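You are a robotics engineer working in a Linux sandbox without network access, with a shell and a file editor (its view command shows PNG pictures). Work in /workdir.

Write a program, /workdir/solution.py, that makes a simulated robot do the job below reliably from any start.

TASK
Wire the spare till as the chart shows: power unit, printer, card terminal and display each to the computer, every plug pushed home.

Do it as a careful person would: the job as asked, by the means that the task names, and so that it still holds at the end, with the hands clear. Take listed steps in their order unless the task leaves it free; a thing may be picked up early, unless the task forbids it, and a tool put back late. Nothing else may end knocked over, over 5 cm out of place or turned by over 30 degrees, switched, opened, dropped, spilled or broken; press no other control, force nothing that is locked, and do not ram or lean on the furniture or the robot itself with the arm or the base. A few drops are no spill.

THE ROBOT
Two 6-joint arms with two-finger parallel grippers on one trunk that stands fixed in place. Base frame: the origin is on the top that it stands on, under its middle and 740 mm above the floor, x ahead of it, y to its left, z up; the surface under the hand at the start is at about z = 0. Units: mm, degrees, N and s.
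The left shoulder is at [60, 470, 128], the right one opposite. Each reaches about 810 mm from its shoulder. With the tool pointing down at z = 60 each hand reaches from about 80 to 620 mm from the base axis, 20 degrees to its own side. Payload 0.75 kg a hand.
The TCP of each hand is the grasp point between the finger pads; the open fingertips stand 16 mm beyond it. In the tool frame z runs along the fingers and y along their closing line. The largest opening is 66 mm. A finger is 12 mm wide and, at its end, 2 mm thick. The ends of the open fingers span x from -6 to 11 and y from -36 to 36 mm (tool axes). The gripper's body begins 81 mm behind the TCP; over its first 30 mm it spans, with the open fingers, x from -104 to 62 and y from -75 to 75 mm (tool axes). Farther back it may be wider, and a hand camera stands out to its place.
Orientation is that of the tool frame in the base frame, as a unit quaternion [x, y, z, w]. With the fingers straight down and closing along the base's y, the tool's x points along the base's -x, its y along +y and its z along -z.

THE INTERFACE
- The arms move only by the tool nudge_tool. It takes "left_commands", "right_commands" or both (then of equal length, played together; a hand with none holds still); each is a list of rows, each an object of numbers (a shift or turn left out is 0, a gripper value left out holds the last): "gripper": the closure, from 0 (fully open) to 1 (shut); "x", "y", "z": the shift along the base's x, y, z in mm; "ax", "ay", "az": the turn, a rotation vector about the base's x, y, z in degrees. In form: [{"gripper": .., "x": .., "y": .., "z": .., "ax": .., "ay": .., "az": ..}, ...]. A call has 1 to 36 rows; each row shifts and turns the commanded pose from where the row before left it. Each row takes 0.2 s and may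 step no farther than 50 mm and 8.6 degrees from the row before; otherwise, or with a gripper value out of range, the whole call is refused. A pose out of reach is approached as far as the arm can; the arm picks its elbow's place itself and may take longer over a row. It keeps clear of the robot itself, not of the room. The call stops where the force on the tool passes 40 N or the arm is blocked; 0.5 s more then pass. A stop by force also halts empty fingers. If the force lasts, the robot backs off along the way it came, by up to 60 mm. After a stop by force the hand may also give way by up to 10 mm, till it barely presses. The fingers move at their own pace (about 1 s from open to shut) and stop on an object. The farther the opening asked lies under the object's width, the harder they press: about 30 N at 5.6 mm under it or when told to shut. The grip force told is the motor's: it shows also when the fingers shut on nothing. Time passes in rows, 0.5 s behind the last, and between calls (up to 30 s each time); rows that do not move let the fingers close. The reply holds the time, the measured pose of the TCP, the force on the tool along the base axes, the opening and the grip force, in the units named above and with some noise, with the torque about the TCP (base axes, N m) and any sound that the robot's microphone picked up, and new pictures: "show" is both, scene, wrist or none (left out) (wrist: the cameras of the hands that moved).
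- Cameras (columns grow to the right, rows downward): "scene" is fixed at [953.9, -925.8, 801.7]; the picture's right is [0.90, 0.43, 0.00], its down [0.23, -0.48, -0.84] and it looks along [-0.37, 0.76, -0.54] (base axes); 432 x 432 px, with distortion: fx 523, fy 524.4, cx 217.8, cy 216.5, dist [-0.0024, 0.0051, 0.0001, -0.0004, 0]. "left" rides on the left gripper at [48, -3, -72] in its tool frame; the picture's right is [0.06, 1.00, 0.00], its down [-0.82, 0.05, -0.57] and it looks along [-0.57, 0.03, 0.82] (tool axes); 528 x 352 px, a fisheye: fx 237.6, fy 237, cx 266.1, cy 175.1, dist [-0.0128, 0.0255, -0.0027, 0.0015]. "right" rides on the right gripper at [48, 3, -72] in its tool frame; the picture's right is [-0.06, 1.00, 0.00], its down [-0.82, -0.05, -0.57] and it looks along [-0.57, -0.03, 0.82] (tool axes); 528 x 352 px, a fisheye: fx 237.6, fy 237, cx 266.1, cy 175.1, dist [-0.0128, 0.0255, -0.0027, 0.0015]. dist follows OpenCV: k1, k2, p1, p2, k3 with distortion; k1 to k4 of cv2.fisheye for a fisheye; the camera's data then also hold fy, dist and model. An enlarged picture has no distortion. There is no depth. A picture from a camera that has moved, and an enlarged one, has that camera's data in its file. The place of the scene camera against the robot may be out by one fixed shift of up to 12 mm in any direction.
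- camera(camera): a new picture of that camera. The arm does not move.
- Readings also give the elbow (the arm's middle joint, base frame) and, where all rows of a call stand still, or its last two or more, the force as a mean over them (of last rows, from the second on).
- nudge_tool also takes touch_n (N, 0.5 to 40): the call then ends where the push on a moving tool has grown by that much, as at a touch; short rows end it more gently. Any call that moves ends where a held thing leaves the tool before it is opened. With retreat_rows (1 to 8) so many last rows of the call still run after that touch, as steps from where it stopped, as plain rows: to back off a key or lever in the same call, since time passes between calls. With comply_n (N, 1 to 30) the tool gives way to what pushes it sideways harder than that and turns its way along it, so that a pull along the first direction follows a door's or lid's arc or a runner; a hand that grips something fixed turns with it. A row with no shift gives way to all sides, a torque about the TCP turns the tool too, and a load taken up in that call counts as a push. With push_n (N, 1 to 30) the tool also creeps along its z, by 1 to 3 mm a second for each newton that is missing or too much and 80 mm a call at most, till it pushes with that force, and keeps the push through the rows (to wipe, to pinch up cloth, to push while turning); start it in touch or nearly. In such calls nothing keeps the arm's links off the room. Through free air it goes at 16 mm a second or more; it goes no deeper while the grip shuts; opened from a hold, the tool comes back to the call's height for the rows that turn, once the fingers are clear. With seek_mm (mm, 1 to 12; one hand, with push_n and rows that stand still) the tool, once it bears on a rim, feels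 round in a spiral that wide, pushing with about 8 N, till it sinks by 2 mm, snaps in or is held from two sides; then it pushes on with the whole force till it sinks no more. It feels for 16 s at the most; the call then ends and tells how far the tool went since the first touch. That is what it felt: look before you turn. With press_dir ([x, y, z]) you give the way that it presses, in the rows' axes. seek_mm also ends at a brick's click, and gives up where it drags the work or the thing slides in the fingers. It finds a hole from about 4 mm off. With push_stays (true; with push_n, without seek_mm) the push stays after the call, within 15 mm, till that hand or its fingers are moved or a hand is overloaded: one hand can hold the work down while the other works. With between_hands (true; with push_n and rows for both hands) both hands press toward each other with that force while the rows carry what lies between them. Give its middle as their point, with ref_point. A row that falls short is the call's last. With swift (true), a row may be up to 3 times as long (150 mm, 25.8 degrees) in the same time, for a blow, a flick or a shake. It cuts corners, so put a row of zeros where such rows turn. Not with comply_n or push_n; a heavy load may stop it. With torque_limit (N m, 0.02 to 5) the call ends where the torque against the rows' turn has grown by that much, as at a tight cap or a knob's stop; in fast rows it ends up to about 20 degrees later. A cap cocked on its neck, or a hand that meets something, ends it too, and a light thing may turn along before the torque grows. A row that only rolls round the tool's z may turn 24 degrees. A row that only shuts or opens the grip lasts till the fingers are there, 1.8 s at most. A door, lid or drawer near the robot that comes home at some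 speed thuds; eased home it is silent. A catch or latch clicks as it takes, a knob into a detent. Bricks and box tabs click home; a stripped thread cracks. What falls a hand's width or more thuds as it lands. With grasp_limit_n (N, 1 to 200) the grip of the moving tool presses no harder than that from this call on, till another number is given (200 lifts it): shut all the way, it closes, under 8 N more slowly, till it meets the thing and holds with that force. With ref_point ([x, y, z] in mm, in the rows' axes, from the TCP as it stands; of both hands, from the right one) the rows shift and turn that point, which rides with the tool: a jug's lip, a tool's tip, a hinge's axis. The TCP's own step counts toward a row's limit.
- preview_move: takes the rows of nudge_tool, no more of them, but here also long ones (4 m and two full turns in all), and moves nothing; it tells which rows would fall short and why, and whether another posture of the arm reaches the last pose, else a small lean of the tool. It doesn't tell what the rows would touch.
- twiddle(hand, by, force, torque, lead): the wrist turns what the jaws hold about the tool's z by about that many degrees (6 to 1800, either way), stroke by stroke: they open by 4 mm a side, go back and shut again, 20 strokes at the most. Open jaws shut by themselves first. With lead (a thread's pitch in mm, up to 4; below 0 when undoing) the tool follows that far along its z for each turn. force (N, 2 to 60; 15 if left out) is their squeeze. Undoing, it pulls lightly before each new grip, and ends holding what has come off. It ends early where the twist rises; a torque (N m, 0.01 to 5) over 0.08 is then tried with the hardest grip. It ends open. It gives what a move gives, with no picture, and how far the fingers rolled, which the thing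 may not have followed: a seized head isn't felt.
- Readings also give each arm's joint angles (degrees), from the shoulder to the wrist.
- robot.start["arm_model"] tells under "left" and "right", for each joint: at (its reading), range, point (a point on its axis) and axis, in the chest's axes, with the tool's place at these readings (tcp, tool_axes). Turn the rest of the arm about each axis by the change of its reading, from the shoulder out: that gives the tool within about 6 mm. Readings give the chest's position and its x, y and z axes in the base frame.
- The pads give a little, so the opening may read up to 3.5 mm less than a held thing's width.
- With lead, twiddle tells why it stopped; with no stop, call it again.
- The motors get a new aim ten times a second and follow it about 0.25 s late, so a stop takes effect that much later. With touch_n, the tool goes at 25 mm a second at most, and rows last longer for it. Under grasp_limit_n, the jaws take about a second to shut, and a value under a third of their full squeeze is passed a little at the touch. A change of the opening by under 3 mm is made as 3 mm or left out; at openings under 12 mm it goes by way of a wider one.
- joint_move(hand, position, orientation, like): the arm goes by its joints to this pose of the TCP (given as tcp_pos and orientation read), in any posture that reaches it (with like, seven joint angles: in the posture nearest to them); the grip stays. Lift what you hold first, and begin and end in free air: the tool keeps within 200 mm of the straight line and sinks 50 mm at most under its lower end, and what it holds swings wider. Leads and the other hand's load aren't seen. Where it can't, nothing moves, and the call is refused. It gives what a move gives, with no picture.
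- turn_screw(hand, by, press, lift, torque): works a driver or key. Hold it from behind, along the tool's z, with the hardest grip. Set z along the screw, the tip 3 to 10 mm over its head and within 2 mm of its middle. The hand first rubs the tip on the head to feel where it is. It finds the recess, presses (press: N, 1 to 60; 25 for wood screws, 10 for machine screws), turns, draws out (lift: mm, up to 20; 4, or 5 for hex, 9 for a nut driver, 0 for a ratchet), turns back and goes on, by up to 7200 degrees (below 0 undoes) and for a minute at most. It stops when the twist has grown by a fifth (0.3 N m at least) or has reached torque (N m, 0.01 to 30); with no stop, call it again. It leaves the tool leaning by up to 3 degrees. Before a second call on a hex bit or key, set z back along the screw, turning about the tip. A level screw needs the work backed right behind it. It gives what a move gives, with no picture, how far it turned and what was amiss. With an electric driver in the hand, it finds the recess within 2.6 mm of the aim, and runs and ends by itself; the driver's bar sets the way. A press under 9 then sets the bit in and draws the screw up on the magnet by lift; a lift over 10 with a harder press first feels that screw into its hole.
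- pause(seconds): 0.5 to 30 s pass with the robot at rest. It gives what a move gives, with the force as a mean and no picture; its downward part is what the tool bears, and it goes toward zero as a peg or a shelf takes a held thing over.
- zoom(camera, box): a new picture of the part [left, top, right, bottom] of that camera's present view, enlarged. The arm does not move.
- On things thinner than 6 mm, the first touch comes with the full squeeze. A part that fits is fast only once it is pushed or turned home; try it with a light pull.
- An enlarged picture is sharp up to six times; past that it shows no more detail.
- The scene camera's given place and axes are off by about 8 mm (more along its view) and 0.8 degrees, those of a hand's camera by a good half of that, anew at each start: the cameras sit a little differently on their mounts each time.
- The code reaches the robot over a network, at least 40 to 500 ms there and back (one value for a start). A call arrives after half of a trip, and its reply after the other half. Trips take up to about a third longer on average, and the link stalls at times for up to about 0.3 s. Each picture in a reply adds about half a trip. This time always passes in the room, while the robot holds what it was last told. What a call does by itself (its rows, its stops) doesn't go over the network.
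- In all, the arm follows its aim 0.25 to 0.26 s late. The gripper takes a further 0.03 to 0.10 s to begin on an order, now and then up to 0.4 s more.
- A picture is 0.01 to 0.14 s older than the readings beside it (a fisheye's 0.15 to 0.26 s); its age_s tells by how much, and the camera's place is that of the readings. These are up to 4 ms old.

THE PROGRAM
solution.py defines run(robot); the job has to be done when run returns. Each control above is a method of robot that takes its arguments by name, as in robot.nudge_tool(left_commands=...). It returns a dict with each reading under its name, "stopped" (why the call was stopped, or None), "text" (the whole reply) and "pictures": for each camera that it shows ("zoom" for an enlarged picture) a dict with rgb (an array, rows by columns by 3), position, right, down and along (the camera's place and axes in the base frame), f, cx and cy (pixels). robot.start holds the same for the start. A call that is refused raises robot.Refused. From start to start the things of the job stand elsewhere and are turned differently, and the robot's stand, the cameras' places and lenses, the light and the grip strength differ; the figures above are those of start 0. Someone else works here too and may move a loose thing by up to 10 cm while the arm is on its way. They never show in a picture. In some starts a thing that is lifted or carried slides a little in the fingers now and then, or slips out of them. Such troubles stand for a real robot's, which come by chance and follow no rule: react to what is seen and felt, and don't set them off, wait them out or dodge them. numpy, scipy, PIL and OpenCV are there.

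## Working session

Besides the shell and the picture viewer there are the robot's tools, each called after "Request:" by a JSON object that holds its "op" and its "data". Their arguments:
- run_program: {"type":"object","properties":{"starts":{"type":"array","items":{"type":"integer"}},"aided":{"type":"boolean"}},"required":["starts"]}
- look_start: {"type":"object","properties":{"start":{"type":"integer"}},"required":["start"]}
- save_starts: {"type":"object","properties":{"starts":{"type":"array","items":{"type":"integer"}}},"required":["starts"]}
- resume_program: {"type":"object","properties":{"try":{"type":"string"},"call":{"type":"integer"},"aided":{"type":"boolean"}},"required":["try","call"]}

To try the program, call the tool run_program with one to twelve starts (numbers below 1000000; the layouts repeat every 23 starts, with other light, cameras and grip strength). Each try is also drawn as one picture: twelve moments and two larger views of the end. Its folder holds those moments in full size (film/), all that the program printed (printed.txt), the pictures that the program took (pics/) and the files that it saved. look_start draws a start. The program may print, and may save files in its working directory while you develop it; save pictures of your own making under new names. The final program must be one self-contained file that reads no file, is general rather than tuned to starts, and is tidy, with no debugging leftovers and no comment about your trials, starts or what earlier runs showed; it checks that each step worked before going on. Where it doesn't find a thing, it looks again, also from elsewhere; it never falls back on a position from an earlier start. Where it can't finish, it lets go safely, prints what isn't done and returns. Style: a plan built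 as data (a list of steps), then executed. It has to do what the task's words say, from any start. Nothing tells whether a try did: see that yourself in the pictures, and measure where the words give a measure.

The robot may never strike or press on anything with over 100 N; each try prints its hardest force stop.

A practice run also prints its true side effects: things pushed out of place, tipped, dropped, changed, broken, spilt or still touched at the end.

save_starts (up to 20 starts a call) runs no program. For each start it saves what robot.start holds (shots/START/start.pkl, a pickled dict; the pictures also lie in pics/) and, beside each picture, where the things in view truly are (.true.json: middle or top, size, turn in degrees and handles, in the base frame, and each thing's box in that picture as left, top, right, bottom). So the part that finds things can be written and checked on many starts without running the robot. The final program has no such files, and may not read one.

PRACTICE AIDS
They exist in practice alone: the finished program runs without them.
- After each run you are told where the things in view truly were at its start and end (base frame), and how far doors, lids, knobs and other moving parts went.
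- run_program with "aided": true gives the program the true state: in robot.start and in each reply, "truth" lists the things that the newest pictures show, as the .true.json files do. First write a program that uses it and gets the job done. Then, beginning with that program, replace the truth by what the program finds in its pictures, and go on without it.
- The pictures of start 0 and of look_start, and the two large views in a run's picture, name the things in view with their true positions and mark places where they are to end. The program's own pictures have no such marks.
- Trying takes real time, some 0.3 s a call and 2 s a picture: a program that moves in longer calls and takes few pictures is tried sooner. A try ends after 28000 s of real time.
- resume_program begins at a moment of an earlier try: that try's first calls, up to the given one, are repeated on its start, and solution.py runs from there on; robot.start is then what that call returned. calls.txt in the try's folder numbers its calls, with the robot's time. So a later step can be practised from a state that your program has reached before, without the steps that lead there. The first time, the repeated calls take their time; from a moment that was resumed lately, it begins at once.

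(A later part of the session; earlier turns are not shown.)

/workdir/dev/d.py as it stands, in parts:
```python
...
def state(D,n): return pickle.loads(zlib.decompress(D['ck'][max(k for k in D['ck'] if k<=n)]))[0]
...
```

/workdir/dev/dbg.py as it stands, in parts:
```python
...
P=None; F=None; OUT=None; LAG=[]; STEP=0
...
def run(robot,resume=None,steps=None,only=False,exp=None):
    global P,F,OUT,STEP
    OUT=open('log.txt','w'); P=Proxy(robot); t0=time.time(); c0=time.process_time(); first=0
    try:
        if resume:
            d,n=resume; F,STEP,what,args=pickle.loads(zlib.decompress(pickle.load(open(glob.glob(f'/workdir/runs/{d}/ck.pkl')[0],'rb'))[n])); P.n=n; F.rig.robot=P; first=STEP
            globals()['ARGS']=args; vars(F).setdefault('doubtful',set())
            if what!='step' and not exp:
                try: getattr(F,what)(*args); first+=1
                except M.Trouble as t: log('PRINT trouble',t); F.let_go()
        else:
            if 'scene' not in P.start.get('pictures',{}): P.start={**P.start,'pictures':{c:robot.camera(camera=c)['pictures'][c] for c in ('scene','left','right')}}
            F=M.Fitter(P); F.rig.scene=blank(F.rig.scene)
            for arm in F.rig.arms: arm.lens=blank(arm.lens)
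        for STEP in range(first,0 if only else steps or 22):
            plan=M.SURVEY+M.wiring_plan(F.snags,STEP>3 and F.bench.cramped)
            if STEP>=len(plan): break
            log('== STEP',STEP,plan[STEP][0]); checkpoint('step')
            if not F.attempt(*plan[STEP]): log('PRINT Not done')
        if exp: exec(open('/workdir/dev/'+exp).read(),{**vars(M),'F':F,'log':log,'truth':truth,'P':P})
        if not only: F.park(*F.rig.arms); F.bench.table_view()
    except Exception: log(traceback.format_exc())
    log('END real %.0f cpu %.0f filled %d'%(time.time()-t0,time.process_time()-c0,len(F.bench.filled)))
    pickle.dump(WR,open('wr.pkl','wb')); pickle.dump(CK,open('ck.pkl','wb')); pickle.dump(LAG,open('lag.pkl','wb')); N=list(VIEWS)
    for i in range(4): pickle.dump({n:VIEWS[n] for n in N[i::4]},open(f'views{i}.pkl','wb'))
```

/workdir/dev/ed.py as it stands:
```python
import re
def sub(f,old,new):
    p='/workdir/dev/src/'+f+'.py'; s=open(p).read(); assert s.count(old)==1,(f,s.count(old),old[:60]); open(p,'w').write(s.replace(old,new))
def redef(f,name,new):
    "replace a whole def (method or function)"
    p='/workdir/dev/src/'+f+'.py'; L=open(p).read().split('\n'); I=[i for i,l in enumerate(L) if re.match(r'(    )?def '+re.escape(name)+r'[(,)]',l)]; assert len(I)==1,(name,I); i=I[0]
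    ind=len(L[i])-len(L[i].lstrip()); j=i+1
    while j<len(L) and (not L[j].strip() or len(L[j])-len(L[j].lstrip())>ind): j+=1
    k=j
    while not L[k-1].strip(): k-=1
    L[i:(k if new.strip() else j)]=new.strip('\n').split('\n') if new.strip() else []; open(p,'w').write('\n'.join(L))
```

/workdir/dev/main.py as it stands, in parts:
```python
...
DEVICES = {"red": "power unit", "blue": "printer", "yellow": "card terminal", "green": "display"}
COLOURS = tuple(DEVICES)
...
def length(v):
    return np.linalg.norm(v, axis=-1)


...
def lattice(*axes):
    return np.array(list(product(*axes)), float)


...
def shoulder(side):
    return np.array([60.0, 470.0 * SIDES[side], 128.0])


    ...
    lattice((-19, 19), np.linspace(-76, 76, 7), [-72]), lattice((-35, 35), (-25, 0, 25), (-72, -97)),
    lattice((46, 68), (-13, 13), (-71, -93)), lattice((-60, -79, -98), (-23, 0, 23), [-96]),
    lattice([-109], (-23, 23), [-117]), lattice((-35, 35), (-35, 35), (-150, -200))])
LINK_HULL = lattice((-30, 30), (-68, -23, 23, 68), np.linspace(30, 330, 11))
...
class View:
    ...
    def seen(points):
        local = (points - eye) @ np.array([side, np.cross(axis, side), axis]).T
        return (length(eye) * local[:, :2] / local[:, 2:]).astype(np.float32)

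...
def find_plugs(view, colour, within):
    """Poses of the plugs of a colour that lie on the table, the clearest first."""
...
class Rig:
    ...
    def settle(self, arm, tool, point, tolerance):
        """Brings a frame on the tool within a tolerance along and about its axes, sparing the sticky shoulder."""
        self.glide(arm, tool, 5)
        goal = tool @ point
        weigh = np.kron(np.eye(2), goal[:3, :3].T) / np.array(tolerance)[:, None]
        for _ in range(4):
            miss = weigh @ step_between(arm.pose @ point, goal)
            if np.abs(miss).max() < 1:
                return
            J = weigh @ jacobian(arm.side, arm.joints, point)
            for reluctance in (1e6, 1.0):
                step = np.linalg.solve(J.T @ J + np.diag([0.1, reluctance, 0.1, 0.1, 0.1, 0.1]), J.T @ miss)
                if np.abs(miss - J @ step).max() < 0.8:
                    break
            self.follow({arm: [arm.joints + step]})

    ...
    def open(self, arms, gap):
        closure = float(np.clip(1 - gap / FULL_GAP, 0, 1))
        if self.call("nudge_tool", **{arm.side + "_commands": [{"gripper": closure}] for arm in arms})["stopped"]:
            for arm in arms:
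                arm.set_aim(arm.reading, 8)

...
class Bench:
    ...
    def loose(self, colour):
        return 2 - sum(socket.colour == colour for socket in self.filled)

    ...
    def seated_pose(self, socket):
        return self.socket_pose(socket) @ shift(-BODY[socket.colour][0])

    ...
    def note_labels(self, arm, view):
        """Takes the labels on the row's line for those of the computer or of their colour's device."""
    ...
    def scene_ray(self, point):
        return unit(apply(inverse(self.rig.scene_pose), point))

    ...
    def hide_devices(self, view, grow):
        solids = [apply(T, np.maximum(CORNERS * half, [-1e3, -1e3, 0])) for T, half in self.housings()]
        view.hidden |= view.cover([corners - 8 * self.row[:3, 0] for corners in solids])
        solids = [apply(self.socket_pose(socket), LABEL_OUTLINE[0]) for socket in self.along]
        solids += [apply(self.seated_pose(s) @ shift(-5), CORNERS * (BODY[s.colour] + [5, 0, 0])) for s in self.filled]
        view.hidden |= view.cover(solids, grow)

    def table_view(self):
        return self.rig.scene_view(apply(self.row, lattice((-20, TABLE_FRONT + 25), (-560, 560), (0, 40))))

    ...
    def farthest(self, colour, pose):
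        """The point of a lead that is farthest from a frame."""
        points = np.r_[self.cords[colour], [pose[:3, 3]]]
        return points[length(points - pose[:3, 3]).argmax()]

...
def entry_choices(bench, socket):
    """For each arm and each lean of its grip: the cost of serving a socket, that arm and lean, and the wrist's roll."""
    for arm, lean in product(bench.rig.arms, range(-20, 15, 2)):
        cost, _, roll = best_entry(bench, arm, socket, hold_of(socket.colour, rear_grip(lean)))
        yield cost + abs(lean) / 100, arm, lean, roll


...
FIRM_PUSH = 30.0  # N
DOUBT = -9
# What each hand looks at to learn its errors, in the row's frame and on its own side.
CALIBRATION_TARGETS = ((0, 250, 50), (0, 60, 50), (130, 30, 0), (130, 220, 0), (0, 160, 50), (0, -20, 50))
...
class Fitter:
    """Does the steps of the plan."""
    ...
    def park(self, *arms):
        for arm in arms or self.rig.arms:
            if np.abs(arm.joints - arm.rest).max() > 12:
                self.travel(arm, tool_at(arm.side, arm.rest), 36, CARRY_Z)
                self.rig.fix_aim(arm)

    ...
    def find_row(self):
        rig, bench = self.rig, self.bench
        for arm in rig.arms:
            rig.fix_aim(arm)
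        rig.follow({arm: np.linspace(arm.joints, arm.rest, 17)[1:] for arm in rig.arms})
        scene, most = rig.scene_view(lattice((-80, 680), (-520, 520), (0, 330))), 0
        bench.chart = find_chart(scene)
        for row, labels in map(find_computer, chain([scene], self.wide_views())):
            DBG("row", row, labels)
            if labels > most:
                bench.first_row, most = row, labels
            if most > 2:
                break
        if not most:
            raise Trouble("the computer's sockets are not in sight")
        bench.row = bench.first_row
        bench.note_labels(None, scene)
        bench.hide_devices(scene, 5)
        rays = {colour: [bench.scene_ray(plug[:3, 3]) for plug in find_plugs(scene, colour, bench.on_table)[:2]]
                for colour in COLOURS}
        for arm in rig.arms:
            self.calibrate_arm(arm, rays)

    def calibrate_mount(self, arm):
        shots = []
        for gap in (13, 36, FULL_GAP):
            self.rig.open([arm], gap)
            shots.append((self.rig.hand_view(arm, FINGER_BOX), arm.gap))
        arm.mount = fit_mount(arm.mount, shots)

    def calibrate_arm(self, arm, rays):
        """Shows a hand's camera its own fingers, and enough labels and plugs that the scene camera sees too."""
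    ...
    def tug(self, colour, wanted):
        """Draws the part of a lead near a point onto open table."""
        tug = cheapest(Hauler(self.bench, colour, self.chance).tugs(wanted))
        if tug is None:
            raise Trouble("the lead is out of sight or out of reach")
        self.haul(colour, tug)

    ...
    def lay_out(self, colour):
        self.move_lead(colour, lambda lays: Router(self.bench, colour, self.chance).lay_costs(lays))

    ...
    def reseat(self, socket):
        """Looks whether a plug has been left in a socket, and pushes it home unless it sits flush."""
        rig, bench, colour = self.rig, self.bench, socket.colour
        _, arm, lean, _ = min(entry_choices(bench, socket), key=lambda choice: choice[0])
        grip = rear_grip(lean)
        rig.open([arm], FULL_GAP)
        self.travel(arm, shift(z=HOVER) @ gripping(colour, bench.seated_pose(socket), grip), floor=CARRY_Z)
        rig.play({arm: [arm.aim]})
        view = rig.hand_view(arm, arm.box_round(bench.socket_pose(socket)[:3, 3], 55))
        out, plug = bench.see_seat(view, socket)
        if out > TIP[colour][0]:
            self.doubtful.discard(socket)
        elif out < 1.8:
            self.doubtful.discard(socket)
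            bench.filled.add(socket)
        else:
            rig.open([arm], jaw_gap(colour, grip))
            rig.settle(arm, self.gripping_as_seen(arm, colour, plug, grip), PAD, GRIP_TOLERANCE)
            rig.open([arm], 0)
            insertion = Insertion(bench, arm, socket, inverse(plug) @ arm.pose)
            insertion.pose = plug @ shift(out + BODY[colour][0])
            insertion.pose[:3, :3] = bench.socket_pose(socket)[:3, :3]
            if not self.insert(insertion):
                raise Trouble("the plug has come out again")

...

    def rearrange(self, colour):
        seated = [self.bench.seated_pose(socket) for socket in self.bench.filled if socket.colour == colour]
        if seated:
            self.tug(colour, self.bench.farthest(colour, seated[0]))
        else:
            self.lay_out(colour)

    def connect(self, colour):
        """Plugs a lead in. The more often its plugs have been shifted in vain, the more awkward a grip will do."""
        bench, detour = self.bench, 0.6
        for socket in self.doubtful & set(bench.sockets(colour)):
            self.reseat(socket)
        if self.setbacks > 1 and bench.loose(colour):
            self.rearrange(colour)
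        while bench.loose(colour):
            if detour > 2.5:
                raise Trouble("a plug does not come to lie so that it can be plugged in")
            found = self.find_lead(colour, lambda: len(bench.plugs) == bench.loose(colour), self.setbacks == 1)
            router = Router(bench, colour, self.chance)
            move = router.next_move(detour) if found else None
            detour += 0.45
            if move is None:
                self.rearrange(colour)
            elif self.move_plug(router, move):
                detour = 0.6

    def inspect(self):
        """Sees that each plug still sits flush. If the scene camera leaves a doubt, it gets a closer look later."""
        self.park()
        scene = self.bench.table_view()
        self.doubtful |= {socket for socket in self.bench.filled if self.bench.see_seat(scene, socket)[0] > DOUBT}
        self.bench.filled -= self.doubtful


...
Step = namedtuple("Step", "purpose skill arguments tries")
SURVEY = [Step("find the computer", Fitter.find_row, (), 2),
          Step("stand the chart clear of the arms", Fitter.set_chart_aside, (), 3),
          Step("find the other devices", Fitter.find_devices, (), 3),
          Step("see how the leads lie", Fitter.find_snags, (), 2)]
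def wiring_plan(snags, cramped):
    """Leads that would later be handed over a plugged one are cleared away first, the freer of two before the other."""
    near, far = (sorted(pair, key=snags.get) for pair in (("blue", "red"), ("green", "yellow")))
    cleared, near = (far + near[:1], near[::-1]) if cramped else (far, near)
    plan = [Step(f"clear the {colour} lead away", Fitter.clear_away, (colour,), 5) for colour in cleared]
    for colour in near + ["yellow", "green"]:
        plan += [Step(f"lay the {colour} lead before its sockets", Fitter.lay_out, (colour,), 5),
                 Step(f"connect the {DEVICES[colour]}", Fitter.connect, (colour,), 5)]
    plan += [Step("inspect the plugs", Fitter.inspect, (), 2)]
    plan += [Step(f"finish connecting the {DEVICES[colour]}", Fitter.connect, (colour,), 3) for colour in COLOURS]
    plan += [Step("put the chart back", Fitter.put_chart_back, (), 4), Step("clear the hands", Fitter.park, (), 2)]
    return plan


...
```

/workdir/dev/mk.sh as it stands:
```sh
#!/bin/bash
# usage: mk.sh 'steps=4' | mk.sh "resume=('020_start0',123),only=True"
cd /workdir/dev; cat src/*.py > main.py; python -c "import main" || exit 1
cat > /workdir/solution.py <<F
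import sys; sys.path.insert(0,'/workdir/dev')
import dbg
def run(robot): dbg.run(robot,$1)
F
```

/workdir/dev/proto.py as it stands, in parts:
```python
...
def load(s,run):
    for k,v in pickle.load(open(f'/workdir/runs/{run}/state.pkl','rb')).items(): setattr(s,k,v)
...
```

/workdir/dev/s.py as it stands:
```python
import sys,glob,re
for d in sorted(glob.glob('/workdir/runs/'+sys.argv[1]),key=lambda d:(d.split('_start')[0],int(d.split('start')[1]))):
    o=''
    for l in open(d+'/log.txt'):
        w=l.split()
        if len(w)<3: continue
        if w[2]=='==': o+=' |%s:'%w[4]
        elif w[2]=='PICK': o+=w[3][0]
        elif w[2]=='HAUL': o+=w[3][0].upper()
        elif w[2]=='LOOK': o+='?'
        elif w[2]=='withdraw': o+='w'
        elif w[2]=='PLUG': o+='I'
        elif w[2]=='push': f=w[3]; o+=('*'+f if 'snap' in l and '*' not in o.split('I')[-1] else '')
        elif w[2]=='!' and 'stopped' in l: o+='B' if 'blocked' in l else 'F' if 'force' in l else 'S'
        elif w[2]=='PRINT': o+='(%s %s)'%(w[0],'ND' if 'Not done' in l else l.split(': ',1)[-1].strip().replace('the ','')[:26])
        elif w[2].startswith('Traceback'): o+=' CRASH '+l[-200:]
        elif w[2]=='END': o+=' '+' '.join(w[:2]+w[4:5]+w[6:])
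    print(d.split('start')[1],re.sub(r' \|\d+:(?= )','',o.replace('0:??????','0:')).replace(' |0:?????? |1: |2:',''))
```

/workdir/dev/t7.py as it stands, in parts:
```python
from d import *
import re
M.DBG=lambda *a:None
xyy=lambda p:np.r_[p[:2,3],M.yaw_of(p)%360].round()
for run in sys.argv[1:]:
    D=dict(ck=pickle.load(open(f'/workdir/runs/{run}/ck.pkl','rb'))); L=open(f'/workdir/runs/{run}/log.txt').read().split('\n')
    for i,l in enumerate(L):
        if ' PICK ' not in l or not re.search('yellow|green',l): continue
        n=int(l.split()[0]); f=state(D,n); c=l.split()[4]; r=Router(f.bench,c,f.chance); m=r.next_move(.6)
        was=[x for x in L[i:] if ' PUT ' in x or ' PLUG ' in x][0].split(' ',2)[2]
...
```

```bash
cd /workdir/dev && cat > e.py <<'E'
from ed import *
sub('f_job','DOUBT = -9\n','FLUSH = 1.7  # how far a plug that is home may seem to stand out\n')
sub('f_job','> DOUBT}','> FLUSH}')
sub('f_job','elif out < 1.8:','elif out < FLUSH:')
sub('f_job','''        bench.note_labels(None, scene)
        bench.hide_devices(scene, 5)
        rays = {colour: [bench.scene_ray(plug[:3, 3]) for plug in find_plugs(scene, colour, bench.on_table)[:2]]
                for colour in COLOURS}
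        for arm in rig.arms:
            self.calibrate_arm(arm, rays)
''','''        bench.note_labels(None, scene)

    def calibrate(self):
        """Matches the cameras with each other, unless they have seen enough plugs in common already."""
        bench = self.bench
        if sum(not isinstance(seen.mark, Socket) for seen in bench.sightings) > 5:
            return
        self.park()
        scene = bench.table_view()
        bench.hide_devices(scene, 5)
        rays = {colour: [bench.scene_ray(plug[:3, 3]) for plug in find_plugs(scene, colour, bench.on_table)[:2]]
                for colour in COLOURS}
        for arm in self.rig.arms:
            self.calibrate_arm(arm, rays)
''')
sub('f_job','''          Step("stand the chart clear of the arms", Fitter.set_chart_aside, (), 3),
''','''          Step("calibrate the cameras and the arms", Fitter.calibrate, (), 2),
          Step("stand the chart clear of the arms", Fitter.set_chart_aside, (), 3),
          Step("calibrate on what the chart has hidden", Fitter.calibrate, (), 2),
''')
redef('f_job','rearrange','''    def rearrange(self, colour):
        """Lays a loose lead out anew, or draws the free end of one that is half plugged in onto open table."""
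        bench = self.bench
        seated = [bench.seated_pose(socket) for socket in bench.filled if socket.colour == colour]
        if seated:
            self.tug(colour, bench.plugs[0][:3, 3] if bench.plugs else bench.farthest(colour, seated[0]))
        else:
            self.lay_out(colour)
''')
sub('f_job','bench, detour = self.bench, 0.6\n','bench, detour, stuck = self.bench, 0.6, self.setbacks > 1\n')
sub('f_job','''        if self.setbacks > 1 and bench.loose(colour):
            self.rearrange(colour)
''','')
sub('f_job','''if found else None
            detour += 0.45
''','''if found and not stuck else None
            detour, stuck = detour + 0.45, False
''')
sub('f_job','''    plan += [Step("inspect the plugs", Fitter.inspect, (), 2)]
    plan += [Step(f"finish connecting the {DEVICES[colour]}", Fitter.connect, (colour,), 3) for colour in COLOURS]
''','''    mending = [Step(f"finish connecting the {DEVICES[colour]}", Fitter.connect, (colour,), 3) for colour in COLOURS]
    plan += 2 * [Step("inspect the plugs", Fitter.inspect, (), 2), *mending]
''')
sub('a_base','''lattice((-60, -79, -98), (-23, 0, 23), [-96]),
    lattice([-109], (-23, 23), [-117]),''','''lattice((-60, -79, -98), (-23, 0, 23), [-96]),
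    lattice([-114], (-20, -7, 7, 20), [-117]),''')
sub('c_rig','''            if np.abs(miss).max() < 1:
                return
            J =''','''            if np.abs(miss).max() < 1 or length(arm.force) > 22:
                return
            J =''')
sub('c_rig','''"""Brings a frame on the tool within a tolerance along and about its axes, sparing the sticky shoulder."""''','''"""Brings a frame on the tool within a tolerance, sparing the sticky shoulder, unless the hand is held back."""''')
E
python e.py; sed -i 's/STEP>3 and/STEP>=len(M.SURVEY) and/; s/steps or 22/steps or 40/' dbg.py; cp main.py main_prev.py; ./mk.sh ''; cat > t16.py <<'E'
from d import *
import main_prev as P
new=M.GRIPPER_HULL
for run in ['071_start299','071_start272','071_start274','071_start305','069_start269','071_start302','071_start301']:
    b=state(dict(ck=pickle.load(open(f'/workdir/runs/{run}/ck.pkl','rb'))),1e9).bench; out=[]
    for s in b.along:
        b.filled=set(b.along)-{s}; r=[]
        for M.GRIPPER_HULL in (P.GRIPPER_HULL,new):
            c,a,l,_=min(entry_choices(b,s),key=lambda c:c[0]); r.append('%.1f%s%d'%(c,a.side[0],l))
        out.append(r[0] if r[0]==r[1] else '->'.join(r))
    print(run,out)
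E
python t16.py; sed -i 's/        was=/        if m is None: print(run,n,"NONE"); continue\n        was=/' t7.py; python t7.py 071_start299
```

```text
071_start299 ['0.0r-4', '12.4r10', '0.8l8', '0.0l0', '0.0r0', '0.1r-6', '0.0l0', '0.0l0']
071_start272 ['0.0r0', '0.1r-6', '1.0r-20', '6.9r-8', '0.2r0', '0.1r-6', '0.2l6', '0.0l0']
071_start274 ['0.2r2', '15.3l8', '0.8l-2', '0.0l0', '0.0r0', '0.1r-6', '0.0l0', '0.0l0']
071_start305 ['9.6r-16', '15.6r4', '1.3l8', '0.0l0', '0.0r4', '12.4r-20', '0.0l0', '0.0l0']
069_start269 ['0.0r0', '0.0r0', '0.0l0', '0.0l0', '0.0r0', '0.1r-6', '0.0l0', '0.0l0']
071_start302 ['11.1r-12', '18.3r2', '18.0r-4', '22.6r8', '10.0r-20', '9.5r-20', '0.0l0', '0.0l0']
071_start301 ['7.2r-12', '14.1r0', '17.5r10', '0.4l6', '0.0r0', '7.9r-16', '0.0l0', '0.0l0']
299 637 left yellow [526. 152. 236.] [-11. 0. 8. 0. 0.] PLUG left (yellow computer) => left 152.0 [-11.   0.   8.   0.   0.] PLUG
299 685 left yellow [481. 190. 157.] [-9. 0. 0. 0. 0.] PLUG left (yellow card terminal) => left 190.0 [-9.  0. -6.  0.  0.] PLUG
299 720 left yellow [481. 190. 157.] [-9. 0. 0. 0. 0.] PLUG left (yellow card terminal) => left 190.0 [-9.  0. -8.  0.  0.] PLUG
071_start299 903 NONE
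299 979 left green [522. 246. 244.] [-9. 0. 0. 0. 0.] PLUG left (green display) => left 246.0 [-9.  0.  0.  0.  0.] PLUG
299 1030 left green [554. 229. 224.] [-9. 0. 0. 0. 0.] PLUG left (green computer) => left 229.0 [-9.  0.  0.  0.  0.] PLUG
```

Request:
{"op": "run_program", "data": {"starts": [274,299,286,287,288,289,290,291,292,293,294,295], "aided": true}}

```text
start 274: the program ran to its end; ended at 1883 s after 1221 calls; force stops 0; side effects: none; picture: runs/072_start274/film.png
truly, at the start (base frame, mm): red lead middle [554.0, 326.0, 3.0]; red plug middle [522.0, 198.0, 6.0], turned 156.0 degrees; red plug middle [478.0, 218.0, 6.0], turned 156.0 degrees; blue lead middle [652.0, 174.0, 2.0]; blue plug middle [631.0, 43.0, 6.0], turned 160.0 degrees; blue plug middle [586.0, 60.0, 6.0], turned 160.0 degrees; yellow lead middle [469.0, -161.0, 3.0]; yellow plug middle [503.0, -31.0, 6.0], turned -5.0 degrees; yellow plug middle [456.0, -27.0, 6.0], turned -5.0 degrees; green lead middle [618.0, -192.0, 3.0]; green plug middle [642.0, -62.0, 6.0], turned 0.0 degrees; green plug middle [594.0, -62.0, 6.0], turned 0.0 degrees; wiring chart middle [213.0, 13.0, 210.0], turned 94.0 degrees
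truly, at the end (base frame, mm): red lead middle [557.0, -144.0, 16.0]; red plug middle [440.0, -260.0, 36.0], turned 91.0 degrees; red plug middle [440.0, -28.0, 36.0], turned 89.0 degrees; blue lead middle [564.0, -58.0, 20.0]; blue plug middle [441.0, -145.0, 36.0], turned 90.0 degrees; blue plug middle [441.0, 24.0, 37.0], turned 90.0 degrees; yellow lead middle [565.0, 152.0, 16.0]; yellow plug middle [439.0, 230.0, 36.0], turned 90.0 degrees; yellow plug middle [439.0, 76.0, 36.0], turned 90.0 degrees

start 299: the program ran to its end; ended at 1524 s after 1046 calls; force stops 1, the hardest at 40 N; side effects: none; picture: runs/072_start299/film.png
truly, at the start (base frame, mm): red lead middle [473.0, 280.0, 3.0]; red plug middle [504.0, 152.0, 6.0], turned -177.0 degrees; red plug middle [456.0, 149.0, 6.0], turned -177.0 degrees; blue lead middle [555.0, 243.0, 3.0]; blue plug middle [614.0, 124.0, 6.0], turned -164.0 degrees; blue plug middle [567.0, 111.0, 6.0], turned -164.0 degrees; yellow lead middle [526.0, -241.0, 3.0]; yellow plug middle [531.0, -108.0, 6.0], turned 8.0 degrees; yellow plug middle [484.0, -114.0, 6.0], turned 8.0 degrees; green lead middle [575.0, -120.0, 3.0]; green plug middle [563.0, 11.0, 6.0], turned 13.0 degrees; green plug middle [517.0, 0.0, 6.0], turned 13.0 degrees; wiring chart middle [169.0, -50.0, 210.0], turned 86.0 degrees
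truly, at the end (base frame, mm): red lead middle [556.0, -193.0, 17.0]; red plug middle [440.0, -310.0, 36.0], turned 90.0 degrees; red plug middle [440.0, -78.0, 36.0], turned 90.0 degrees; blue lead middle [564.0, -110.0, 18.0]; blue plug middle [441.0, -195.0, 36.0], turned 90.0 degrees; blue plug middle [441.0, -27.0, 36.0], turned 89.0 degrees; yellow lead middle [564.0, 114.0, 16.0]; yellow plug middle [439.0, 180.0, 36.0], turned 90.0 degrees; yellow plug middle [439.0, 26.0, 36.0], turned 90.0 degrees; green lead middle [558.0, 194.0, 19.0]; green plug middle [441.0, 300.0, 36.0], turned 90.0 degrees; green plug middle [441.0, 78.0, 36.0], turned 90.0 degrees

start 286: the program ran to its end; ended at 1508 s after 943 calls; force stops 0; side effects: none; picture: runs/072_start286/film.png
truly, at the start (base frame, mm): red lead middle [509.0, 74.0, 3.0]; red plug middle [547.0, -52.0, 6.0], turned -174.0 degrees; red plug middle [499.0, -58.0, 6.0], turned -174.0 degrees; blue lead middle [589.0, 242.0, 3.0]; blue plug middle [630.0, 116.0, 6.0], turned -173.0 degrees; blue plug middle [582.0, 110.0, 6.0], turned -173.0 degrees; yellow lead middle [497.0, -326.0, 3.0]; yellow plug middle [487.0, -193.0, 6.0], turned 15.0 degrees; yellow plug middle [440.0, -205.0, 6.0], turned 15.0 degrees; green lead middle [651.0, -328.0, 2.0]; green plug middle [623.0, -199.0, 6.0], turned 23.0 degrees; green plug middle [578.0, -218.0, 6.0], turned 23.0 degrees; wiring chart middle [168.0, -125.0, 210.0], turned 88.0 degrees
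truly, at the end (base frame, mm): red lead middle [557.0, -245.0, 17.0]; red plug middle [440.0, -360.0, 36.0], turned 90.0 degrees; red plug middle [441.0, -128.0, 35.0], turned 90.0 degrees; blue lead middle [563.0, -161.0, 13.0]; blue plug middle [441.0, -245.0, 35.0], turned 91.0 degrees; blue plug middle [441.0, -76.0, 35.0], turned 90.0 degrees; yellow lead middle [564.0, 58.0, 15.0]; yellow plug middle [439.0, 130.0, 36.0], turned 89.0 degrees; yellow plug middle [439.0, -24.0, 36.0], turned 90.0 degrees; green lead middle [559.0, 140.0, 18.0]; green plug middle [441.0, 250.0, 36.0], turned 90.0 degrees; green plug middle [441.0, 28.0, 36.0], turned 90.0 degrees

start 287: the program ran to its end; ended at 1664 s after 1030 calls; force stops 4, the hardest at 42 N; side effects: none; picture: runs/072_start287/film.png
truly, at the start (base frame, mm): red lead middle [522.0, 113.0, 3.0]; red plug middle [536.0, -18.0, 6.0], turned 176.0 degrees; red plug middle [488.0, -14.0, 6.0], turned 176.0 degrees; blue lead middle [638.0, 184.0, 3.0]; blue plug middle [634.0, 52.0, 6.0], turned 168.0 degrees; blue plug middle [587.0, 62.0, 6.0], turned 168.0 degrees; yellow lead middle [477.0, -321.0, 3.0]; yellow plug middle [535.0, -201.0, 6.0], turned -16.0 degrees; yellow plug middle [489.0, -188.0, 6.0], turned -16.0 degrees; green lead middle [620.0, -283.0, 3.0]; green plug middle [641.0, -152.0, 6.0], turned 2.0 degrees; green plug middle [593.0, -154.0, 6.0], turned 2.0 degrees; wiring chart middle [149.0, 76.0, 210.0], turned 95.0 degrees
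truly, at the end (base frame, mm): red lead middle [557.0, -245.0, 17.0]; red plug middle [440.0, -360.0, 36.0], turned 90.0 degrees; red plug middle [441.0, -128.0, 35.0], turned 90.0 degrees; blue lead middle [564.0, -158.0, 16.0]; blue plug middle [441.0, -245.0, 36.0], turned 90.0 degrees; blue plug middle [441.0, -76.0, 36.0], turned 90.0 degrees; yellow lead middle [561.0, 75.0, 16.0]; yellow plug middle [439.0, 130.0, 36.0], turned 91.0 degrees; yellow plug middle [439.0, -24.0, 36.0], turned 91.0 degrees; green lead middle [541.0, 140.0, 21.0]; green plug middle [442.0, 28.0, 37.0], turned 91.0 degrees; green plug middle [441.0, 250.0, 36.0], turned 89.0 degrees

start 288: the program ran to its end; ended at 1582 s after 953 calls; force stops 0; side effects: none; picture: runs/072_start288/film.png
truly, at the start (base frame, mm): red lead middle [476.0, 182.0, 3.0]; red plug middle [532.0, 62.0, 6.0], turned -165.0 degrees; red plug middle [486.0, 50.0, 6.0], turned -165.0 degrees; blue lead middle [605.0, 179.0, 3.0]; blue plug middle [627.0, 49.0, 6.0], turned 179.0 degrees; blue plug middle [579.0, 49.0, 6.0], turned 179.0 degrees; yellow lead middle [481.0, -319.0, 3.0]; yellow plug middle [541.0, -199.0, 6.0], turned -16.0 degrees; yellow plug middle [494.0, -186.0, 6.0], turned -16.0 degrees; green lead middle [575.0, -162.0, 3.0]; green plug middle [543.0, -38.0, 6.0], turned 17.0 degrees; green plug middle [497.0, -53.0, 6.0], turned 17.0 degrees; wiring chart middle [154.0, 30.0, 210.0], turned 82.0 degrees
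truly, at the end (base frame, mm): red lead middle [557.0, -245.0, 17.0]; red plug middle [440.0, -360.0, 36.0], turned 90.0 degrees; red plug middle [441.0, -128.0, 35.0], turned 90.0 degrees; blue lead middle [563.0, -163.0, 13.0]; blue plug middle [441.0, -245.0, 36.0], turned 90.0 degrees; blue plug middle [441.0, -76.0, 36.0], turned 89.0 degrees; yellow lead middle [565.0, 57.0, 16.0]; yellow plug middle [439.0, 130.0, 36.0], turned 89.0 degrees; yellow plug middle [439.0, -24.0, 36.0], turned 90.0 degrees; green lead middle [558.0, 146.0, 18.0]; green plug middle [441.0, 250.0, 36.0], turned 89.0 degrees; green plug middle [441.0, 28.0, 36.0], turned 90.0 degrees

start 289: the program ran to its end; ended at 1657 s after 951 calls; force stops 0; side effects: none; picture: runs/072_start289/film.png
truly, at the start (base frame, mm): red lead middle [464.0, 74.0, 3.0]; red plug middle [526.0, -32.0, 6.0], turned -146.0 degrees; red plug middle [487.0, -59.0, 6.0], turned -146.0 degrees; blue lead middle [636.0, 173.0, 3.0]; blue plug middle [595.0, 48.0, 6.0], turned 152.0 degrees; blue plug middle [553.0, 71.0, 6.0], turned 152.0 degrees; yellow lead middle [522.0, -279.0, 3.0]; yellow plug middle [516.0, -146.0, 6.0], turned 13.0 degrees; yellow plug middle [468.0, -155.0, 6.0], turned 14.0 degrees; green lead middle [584.0, -371.0, 4.0]; green plug middle [621.0, -235.0, 6.0], turned -7.0 degrees; green plug middle [573.0, -250.0, 6.0], turned -12.0 degrees; wiring chart middle [150.0, -180.0, 210.0], turned 96.0 degrees
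truly, at the end (base frame, mm): red lead middle [556.0, -253.0, 16.0]; red plug middle [441.0, -360.0, 35.0], turned 90.0 degrees; red plug middle [441.0, -128.0, 35.0], turned 90.0 degrees; blue lead middle [564.0, -162.0, 14.0]; blue plug middle [441.0, -245.0, 35.0], turned 91.0 degrees; blue plug middle [441.0, -76.0, 35.0], turned 90.0 degrees; yellow lead middle [565.0, 57.0, 16.0]; yellow plug middle [439.0, 130.0, 36.0], turned 89.0 degrees; yellow plug middle [439.0, -24.0, 36.0], turned 90.0 degrees; green lead middle [559.0, 139.0, 17.0]; green plug middle [441.0, 250.0, 35.0], turned 90.0 degrees; green plug middle [441.0, 28.0, 36.0], turned 91.0 degrees

start 290: the program ran to its end; ended at 1304 s after 887 calls; force stops 0; side effects: none; picture: runs/072_start290/film.png
truly, at the start (base frame, mm): red lead middle [464.0, 234.0, 3.0]; red plug middle [513.0, 122.0, 6.0], turned -153.0 degrees; red plug middle [470.0, 100.0, 6.0], turned -153.0 degrees; blue lead middle [553.0, 286.0, 3.0]; blue plug middle [606.0, 165.0, 6.0], turned -167.0 degrees; blue plug middle [559.0, 154.0, 6.0], turned -167.0 degrees; yellow lead middle [468.0, -149.0, 3.0]; yellow plug middle [533.0, -41.0, 6.0], turned -35.0 degrees; yellow plug middle [494.0, -14.0, 6.0], turned -35.0 degrees; green lead middle [593.0, -246.0, 3.0]; green plug middle [607.0, -114.0, 6.0], turned 5.0 degrees; green plug middle [559.0, -118.0, 6.0], turned 5.0 degrees; wiring chart middle [148.0, -89.0, 210.0], turned 87.0 degrees
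truly, at the end (base frame, mm): red lead middle [556.0, -202.0, 16.0]; red plug middle [440.0, -310.0, 36.0], turned 90.0 degrees; red plug middle [440.0, -78.0, 35.0], turned 90.0 degrees; blue lead middle [564.0, -109.0, 18.0]; blue plug middle [441.0, -195.0, 37.0], turned 90.0 degrees; blue plug middle [441.0, -26.0, 36.0], turned 90.0 degrees; yellow lead middle [563.0, 119.0, 17.0]; yellow plug middle [439.0, 180.0, 36.0], turned 90.0 degrees; yellow plug middle [439.0, 26.0, 36.0], turned 91.0 degrees; green lead middle [559.0, 189.0, 18.0]; green plug middle [441.0, 300.0, 36.0], turned 90.0 degrees; green plug middle [441.0, 78.0, 36.0], turned 90.0 degrees

start 291: the program ran to its end; ended at 1726 s after 1056 calls; force stops 1, the hardest at 40 N; side effects: none; picture: runs/072_start291/film.png
truly, at the start (base frame, mm): red lead middle [488.0, 125.0, 3.0]; red plug middle [523.0, -2.0, 6.0], turned -175.0 degrees; red plug middle [476.0, -6.0, 6.0], turned -175.0 degrees; blue lead middle [617.0, 144.0, 3.0]; blue plug middle [636.0, 13.0, 6.0], turned 178.0 degrees; blue plug middle [588.0, 15.0, 6.0], turned 178.0 degrees; yellow lead middle [455.0, -346.0, 3.0]; yellow plug middle [503.0, -233.0, 6.0], turned -30.0 degrees; yellow plug middle [461.0, -209.0, 6.0], turned -30.0 degrees; green lead middle [553.0, -212.0, 3.0]; green plug middle [519.0, -85.0, 6.0], turned 23.0 degrees; green plug middle [475.0, -104.0, 6.0], turned 23.0 degrees; wiring chart middle [168.0, -184.0, 210.0], turned 89.0 degrees
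truly, at the end (base frame, mm): red lead middle [557.0, -294.0, 17.0]; red plug middle [441.0, -410.0, 35.0], turned 90.0 degrees; red plug middle [440.0, -178.0, 35.0], turned 90.0 degrees; blue lead middle [564.0, -212.0, 16.0]; blue plug middle [441.0, -295.0, 36.0], turned 90.0 degrees; blue plug middle [441.0, -126.0, 36.0], turned 90.0 degrees; yellow lead middle [563.0, 19.0, 16.0]; yellow plug middle [439.0, 79.0, 36.0], turned 88.0 degrees; yellow plug middle [439.0, -74.0, 36.0], turned 90.0 degrees; green lead middle [559.0, 93.0, 18.0]; green plug middle [441.0, 200.0, 36.0], turned 90.0 degrees; green plug middle [442.0, -22.0, 36.0], turned 90.0 degrees

start 292: the program ran to its end; ended at 1424 s after 904 calls; force stops 0; side effects: none; picture: runs/072_start292/film.png
truly, at the start (base frame, mm): red lead middle [466.0, 160.0, 3.0]; red plug middle [474.0, 25.0, 6.0], turned 157.0 degrees; red plug middle [430.0, 44.0, 6.0], turned 157.0 degrees; blue lead middle [536.0, 302.0, 3.0]; blue plug middle [547.0, 171.0, 6.0], turned 174.0 degrees; blue plug middle [499.0, 176.0, 6.0], turned 174.0 degrees; yellow lead middle [436.0, -219.0, 3.0]; yellow plug middle [459.0, -87.0, 6.0], turned 0.0 degrees; yellow plug middle [411.0, -88.0, 6.0], turned 0.0 degrees; green lead middle [538.0, -179.0, 3.0]; green plug middle [562.0, -49.0, 6.0], turned 0.0 degrees; green plug middle [514.0, -49.0, 6.0], turned 0.0 degrees; wiring chart middle [139.0, 6.0, 210.0], turned 92.0 degrees
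truly, at the end (base frame, mm): red lead middle [505.0, -183.0, 16.0]; red plug middle [390.0, -310.0, 36.0], turned 90.0 degrees; red plug middle [391.0, -78.0, 35.0], turned 90.0 degrees; blue lead middle [514.0, -109.0, 17.0]; blue plug middle [391.0, -195.0, 35.0], turned 90.0 degrees; blue plug middle [391.0, -26.0, 36.0], turned 90.0 degrees; yellow lead middle [515.0, 102.0, 16.0]; yellow plug middle [389.0, 180.0, 36.0], turned 90.0 degrees; yellow plug middle [389.0, 26.0, 36.0], turned 90.0 degrees; green lead middle [509.0, 190.0, 17.0]; green plug middle [391.0, 300.0, 36.0], turned 90.0 degrees; green plug middle [391.0, 78.0, 35.0], turned 90.0 degrees

start 293: the program ran to its end; ended at 1726 s after 1217 calls; force stops 3, the hardest at 40 N; side effects: none; picture: runs/072_start293/film.png
truly, at the start (base frame, mm): red lead middle [474.0, 147.0, 3.0]; red plug middle [533.0, 29.0, 6.0], turned -164.0 degrees; red plug middle [487.0, 16.0, 6.0], turned -164.0 degrees; blue lead middle [671.0, 183.0, -1.0]; blue plug middle [629.0, 58.0, 6.0], turned 151.0 degrees; blue plug middle [587.0, 81.0, 6.0], turned 151.0 degrees; yellow lead middle [519.0, -315.0, 4.0]; yellow plug middle [526.0, -181.0, 6.0], turned 3.0 degrees; yellow plug middle [477.0, -188.0, 6.0], turned 10.0 degrees; green lead middle [532.0, -260.0, 3.0]; green plug middle [622.0, -165.0, 6.0], turned -34.0 degrees; green plug middle [583.0, -137.0, 6.0], turned -33.0 degrees; wiring chart middle [184.0, 61.0, 210.0], turned 75.0 degrees
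truly, at the end (base frame, mm): red lead middle [557.0, -245.0, 18.0]; red plug middle [440.0, -360.0, 36.0], turned 90.0 degrees; red plug middle [440.0, -128.0, 36.0], turned 90.0 degrees; blue lead middle [562.0, -160.0, 19.0]; blue plug middle [441.0, -245.0, 36.0], turned 90.0 degrees; blue plug middle [441.0, -78.0, 36.0], turned 86.0 degrees; yellow lead middle [551.0, 50.0, 15.0]; yellow plug middle [439.0, -25.0, 36.0], turned 88.0 degrees; yellow plug middle [439.0, 129.0, 36.0], turned 88.0 degrees; green lead middle [559.0, 139.0, 18.0]; green plug middle [441.0, 250.0, 36.0], turned 89.0 degrees; green plug middle [441.0, 28.0, 36.0], turned 90.0 degrees

start 294: the program ran to its end; ended at 1538 s after 961 calls; force stops 2, the hardest at 40 N; side effects: none; picture: runs/072_start294/film.png
truly, at the start (base frame, mm): red lead middle [502.0, 93.0, 3.0]; red plug middle [552.0, -36.0, 6.0], turned -169.0 degrees; red plug middle [501.0, -33.0, 6.0], turned -165.0 degrees; blue lead middle [514.0, 161.0, 4.0]; blue plug middle [596.0, 58.0, 6.0], turned -150.0 degrees; blue plug middle [554.0, 34.0, 6.0], turned -151.0 degrees; yellow lead middle [458.0, -282.0, 3.0]; yellow plug middle [501.0, -161.0, 6.0], turned -20.0 degrees; yellow plug middle [456.0, -145.0, 6.0], turned -20.0 degrees; green lead middle [614.0, -260.0, 3.0]; green plug middle [640.0, -130.0, 6.0], turned -1.0 degrees; green plug middle [592.0, -129.0, 6.0], turned -1.0 degrees; wiring chart middle [146.0, -140.0, 210.0], turned 94.0 degrees
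truly, at the end (base frame, mm): red lead middle [557.0, -244.0, 16.0]; red plug middle [441.0, -360.0, 35.0], turned 90.0 degrees; red plug middle [441.0, -128.0, 35.0], turned 90.0 degrees; blue lead middle [564.0, -160.0, 14.0]; blue plug middle [441.0, -245.0, 36.0], turned 90.0 degrees; blue plug middle [441.0, -76.0, 36.0], turned 90.0 degrees; yellow lead middle [564.0, 64.0, 17.0]; yellow plug middle [439.0, 130.0, 36.0], turned 89.0 degrees; yellow plug middle [439.0, -24.0, 36.0], turned 91.0 degrees; green lead middle [559.0, 140.0, 17.0]; green plug middle [441.0, 250.0, 36.0], turned 90.0 degrees; green plug middle [441.0, 28.0, 35.0], turned 90.0 degrees

start 295: the program ran to its end; ended at 1418 s after 989 calls; force stops 0; side effects: none; picture: runs/072_start295/film.png
truly, at the start (base frame, mm): red lead middle [504.0, 2.0, 3.0]; red plug middle [531.0, -128.0, 6.0], turned -179.0 degrees; red plug middle [483.0, -129.0, 6.0], turned -179.0 degrees; blue lead middle [626.0, -25.0, 3.0]; blue plug middle [644.0, -156.0, 6.0], turned 177.0 degrees; blue plug middle [596.0, -154.0, 6.0], turned 177.0 degrees; yellow lead middle [479.0, -373.0, 3.0]; yellow plug middle [525.0, -250.0, 6.0], turned -15.0 degrees; yellow plug middle [479.0, -237.0, 6.0], turned -15.0 degrees; green lead middle [602.0, -451.0, 3.0]; green plug middle [611.0, -319.0, 6.0], turned 7.0 degrees; green plug middle [563.0, -324.0, 6.0], turned 7.0 degrees; wiring chart middle [191.0, -36.0, 210.0], turned 95.0 degrees
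truly, at the end (base frame, mm): red lead middle [557.0, -343.0, 17.0]; red plug middle [440.0, -460.0, 36.0], turned 90.0 degrees; red plug middle [441.0, -228.0, 35.0], turned 89.0 degrees; blue lead middle [564.0, -262.0, 16.0]; blue plug middle [441.0, -345.0, 36.0], turned 91.0 degrees; blue plug middle [441.0, -176.0, 36.0], turned 90.0 degrees; yellow lead middle [565.0, -44.0, 16.0]; yellow plug middle [439.0, 30.0, 36.0], turned 90.0 degrees; yellow plug middle [439.0, -124.0, 36.0], turned 90.0 degrees; green lead middle [559.0, 40.0, 17.0]; green plug middle [441.0, 150.0, 36.0], turned 90.0 degrees; green plug middle [441.0, -72.0, 36.0], turned 90.0 degrees
```

```bash
cd /workdir/dev; python s.py '072*'; grep -c ' seat ' ../runs/072*/log.txt
```

```text
274  |1:???????????? |3:?????? |4:?? |6:R?L |7:?????R?L |8:L?L???R |9:L?R |10:?rI*16.00rI*18 |11:?R |12:?r?????rI*18??lI*18 |13:?L |14:?lI*16.00?lI*18 |15:L |16:??lI*16.00lI*12.00 1221 t1881 2475 214 filled 8
286  |1:?????? |6:RRL |7:RL |8:LR |9:rI*20.00rI*16.00 |10:LR |11:rI*20.00rI*20.00 |12:?L |13:lI*18lrI*18 |14:?L |15:lI*16.00lI*18 943 t1501 2148 179 filled 8
287  |1:?????? |6:RL |7:RL |8:LR |9:rI*16.00rI*16.00 |10:LR |11:rI*16.00rI*20.00 |12:L |13:lI*22.50lrI*22 |14:L |15:ll(828 jaws shut to 0.0 mm, which)??lI*16.00??lIFwFFF*18.00 1030 t1656 2395 198 filled 8
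288  |1:?????? |6:RL |7:RL |8:LR |9:rI*12rI*16.00 |10:LR |11:rI*12.00rI*20.00 |12:?L |13:lI*12.00lrI*18 |14:L |15:llI*16.00lI*18 953 t1574 2219 188 filled 8
289  |1:?????? |6:RL |7:RLS(201 stopped in row 12 (left ha)L |8:LLR |9:rI*16.00rI*18 |10:LR |11:rI*20.00rI*16.00 |12:L |13:lI*16.00lrI*18 |14:L |15:lI*18lI*20.00 951 t1650 2255 191 filled 8
290  |1:?????? |6:RL |7:RL |8:LR |9:LR |10:rI*16.00rI*20.00 |11:R |12:rI*18rI*12.00 |13:?L |14:lI*18lI*12.00 |15:?L |16:lI*16.00lI*16.00 887 t1301 1907 175 filled 8
291  |1:?????? |6:RL |7:RL |8:??LR |9:rI*16.00rIw*12.00 |10:LR |11:rI*16.00rI*20.00 |12:??L |13:lI*20.00rrrI*22 |14:??L |15:llI*16.00rIFw*16.00 |26:(985 chart is not in sight)(1006 chart is not in sight)(1028 chart is not in sight)(1049 chart is not in sight)(1049 ND) 1056 t1724 2402 211 filled 8
292  |1:?????? |6:RL |7:RL |8:LR |9:LR |10:rI*22.50rI*20.00 |11:??R |12:rI*18rI*20.00 |13:L |14:lI*22lI*12.00 |15:L |16:lI*16.00lI*20.00 904 t1419 2102 192 filled 8
293  |1:?????? |6:RL |7:L |8:LLR |9:rI*18rI*20.00 |10:LR |11:rI*16.00rI*16.00 |12:L |13:lISw(614 plug is not in fingers)*25.00??l??r??r??r??r(835 a plug does not come to li)RrrrIFwFF*18.00 |14:L |15:lI*16.00lI*18 1217 t1723 2560 215 filled 8
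294  |1:?????? |6:RL |7:RL |8:LR |9:rI*16.00rI*18 |10:LR |11:rI*20.00rI*20.00 |12:?L |13:llrI*18lI*16.00 |14:?L |15:llI*16.00lIFwF*18.00 961 t1534 2232 189 filled 8
295  |1:?????? |6:??RL |7:RL |8:LR |9:rI*20.00rI*16.00 |10:LR |11:rI*16.00rI*16.00 |12:?LR |13:rI*18llI*22 |14:L |15:lI*16.00lrI*16.00 989 t1415 2109 198 filled 8
299  |1:?????? |6:RL |7:RL |8:LRS(287 stopped in row 12 (right h)R |9:LR |10:rI*12.00rI*18 |11:?R |12:rIFwrI*18rI*16.00 |13:L |14:lI*12lI*16.00 |15:L |16:??llI*16.00lI*18 1046 t1520 2336 197 filled 8
../runs/072_start274/log.txt:32
../runs/072_start286/log.txt:16
../runs/072_start287/log.txt:16
../runs/072_start288/log.txt:16
../runs/072_start289/log.txt:18
../runs/072_start290/log.txt:16
../runs/072_start291/log.txt:16
../runs/072_start292/log.txt:16
../runs/072_start293/log.txt:17
../runs/072_start294/log.txt:16
../runs/072_start295/log.txt:16
../runs/072_start299/log.txt:16
```

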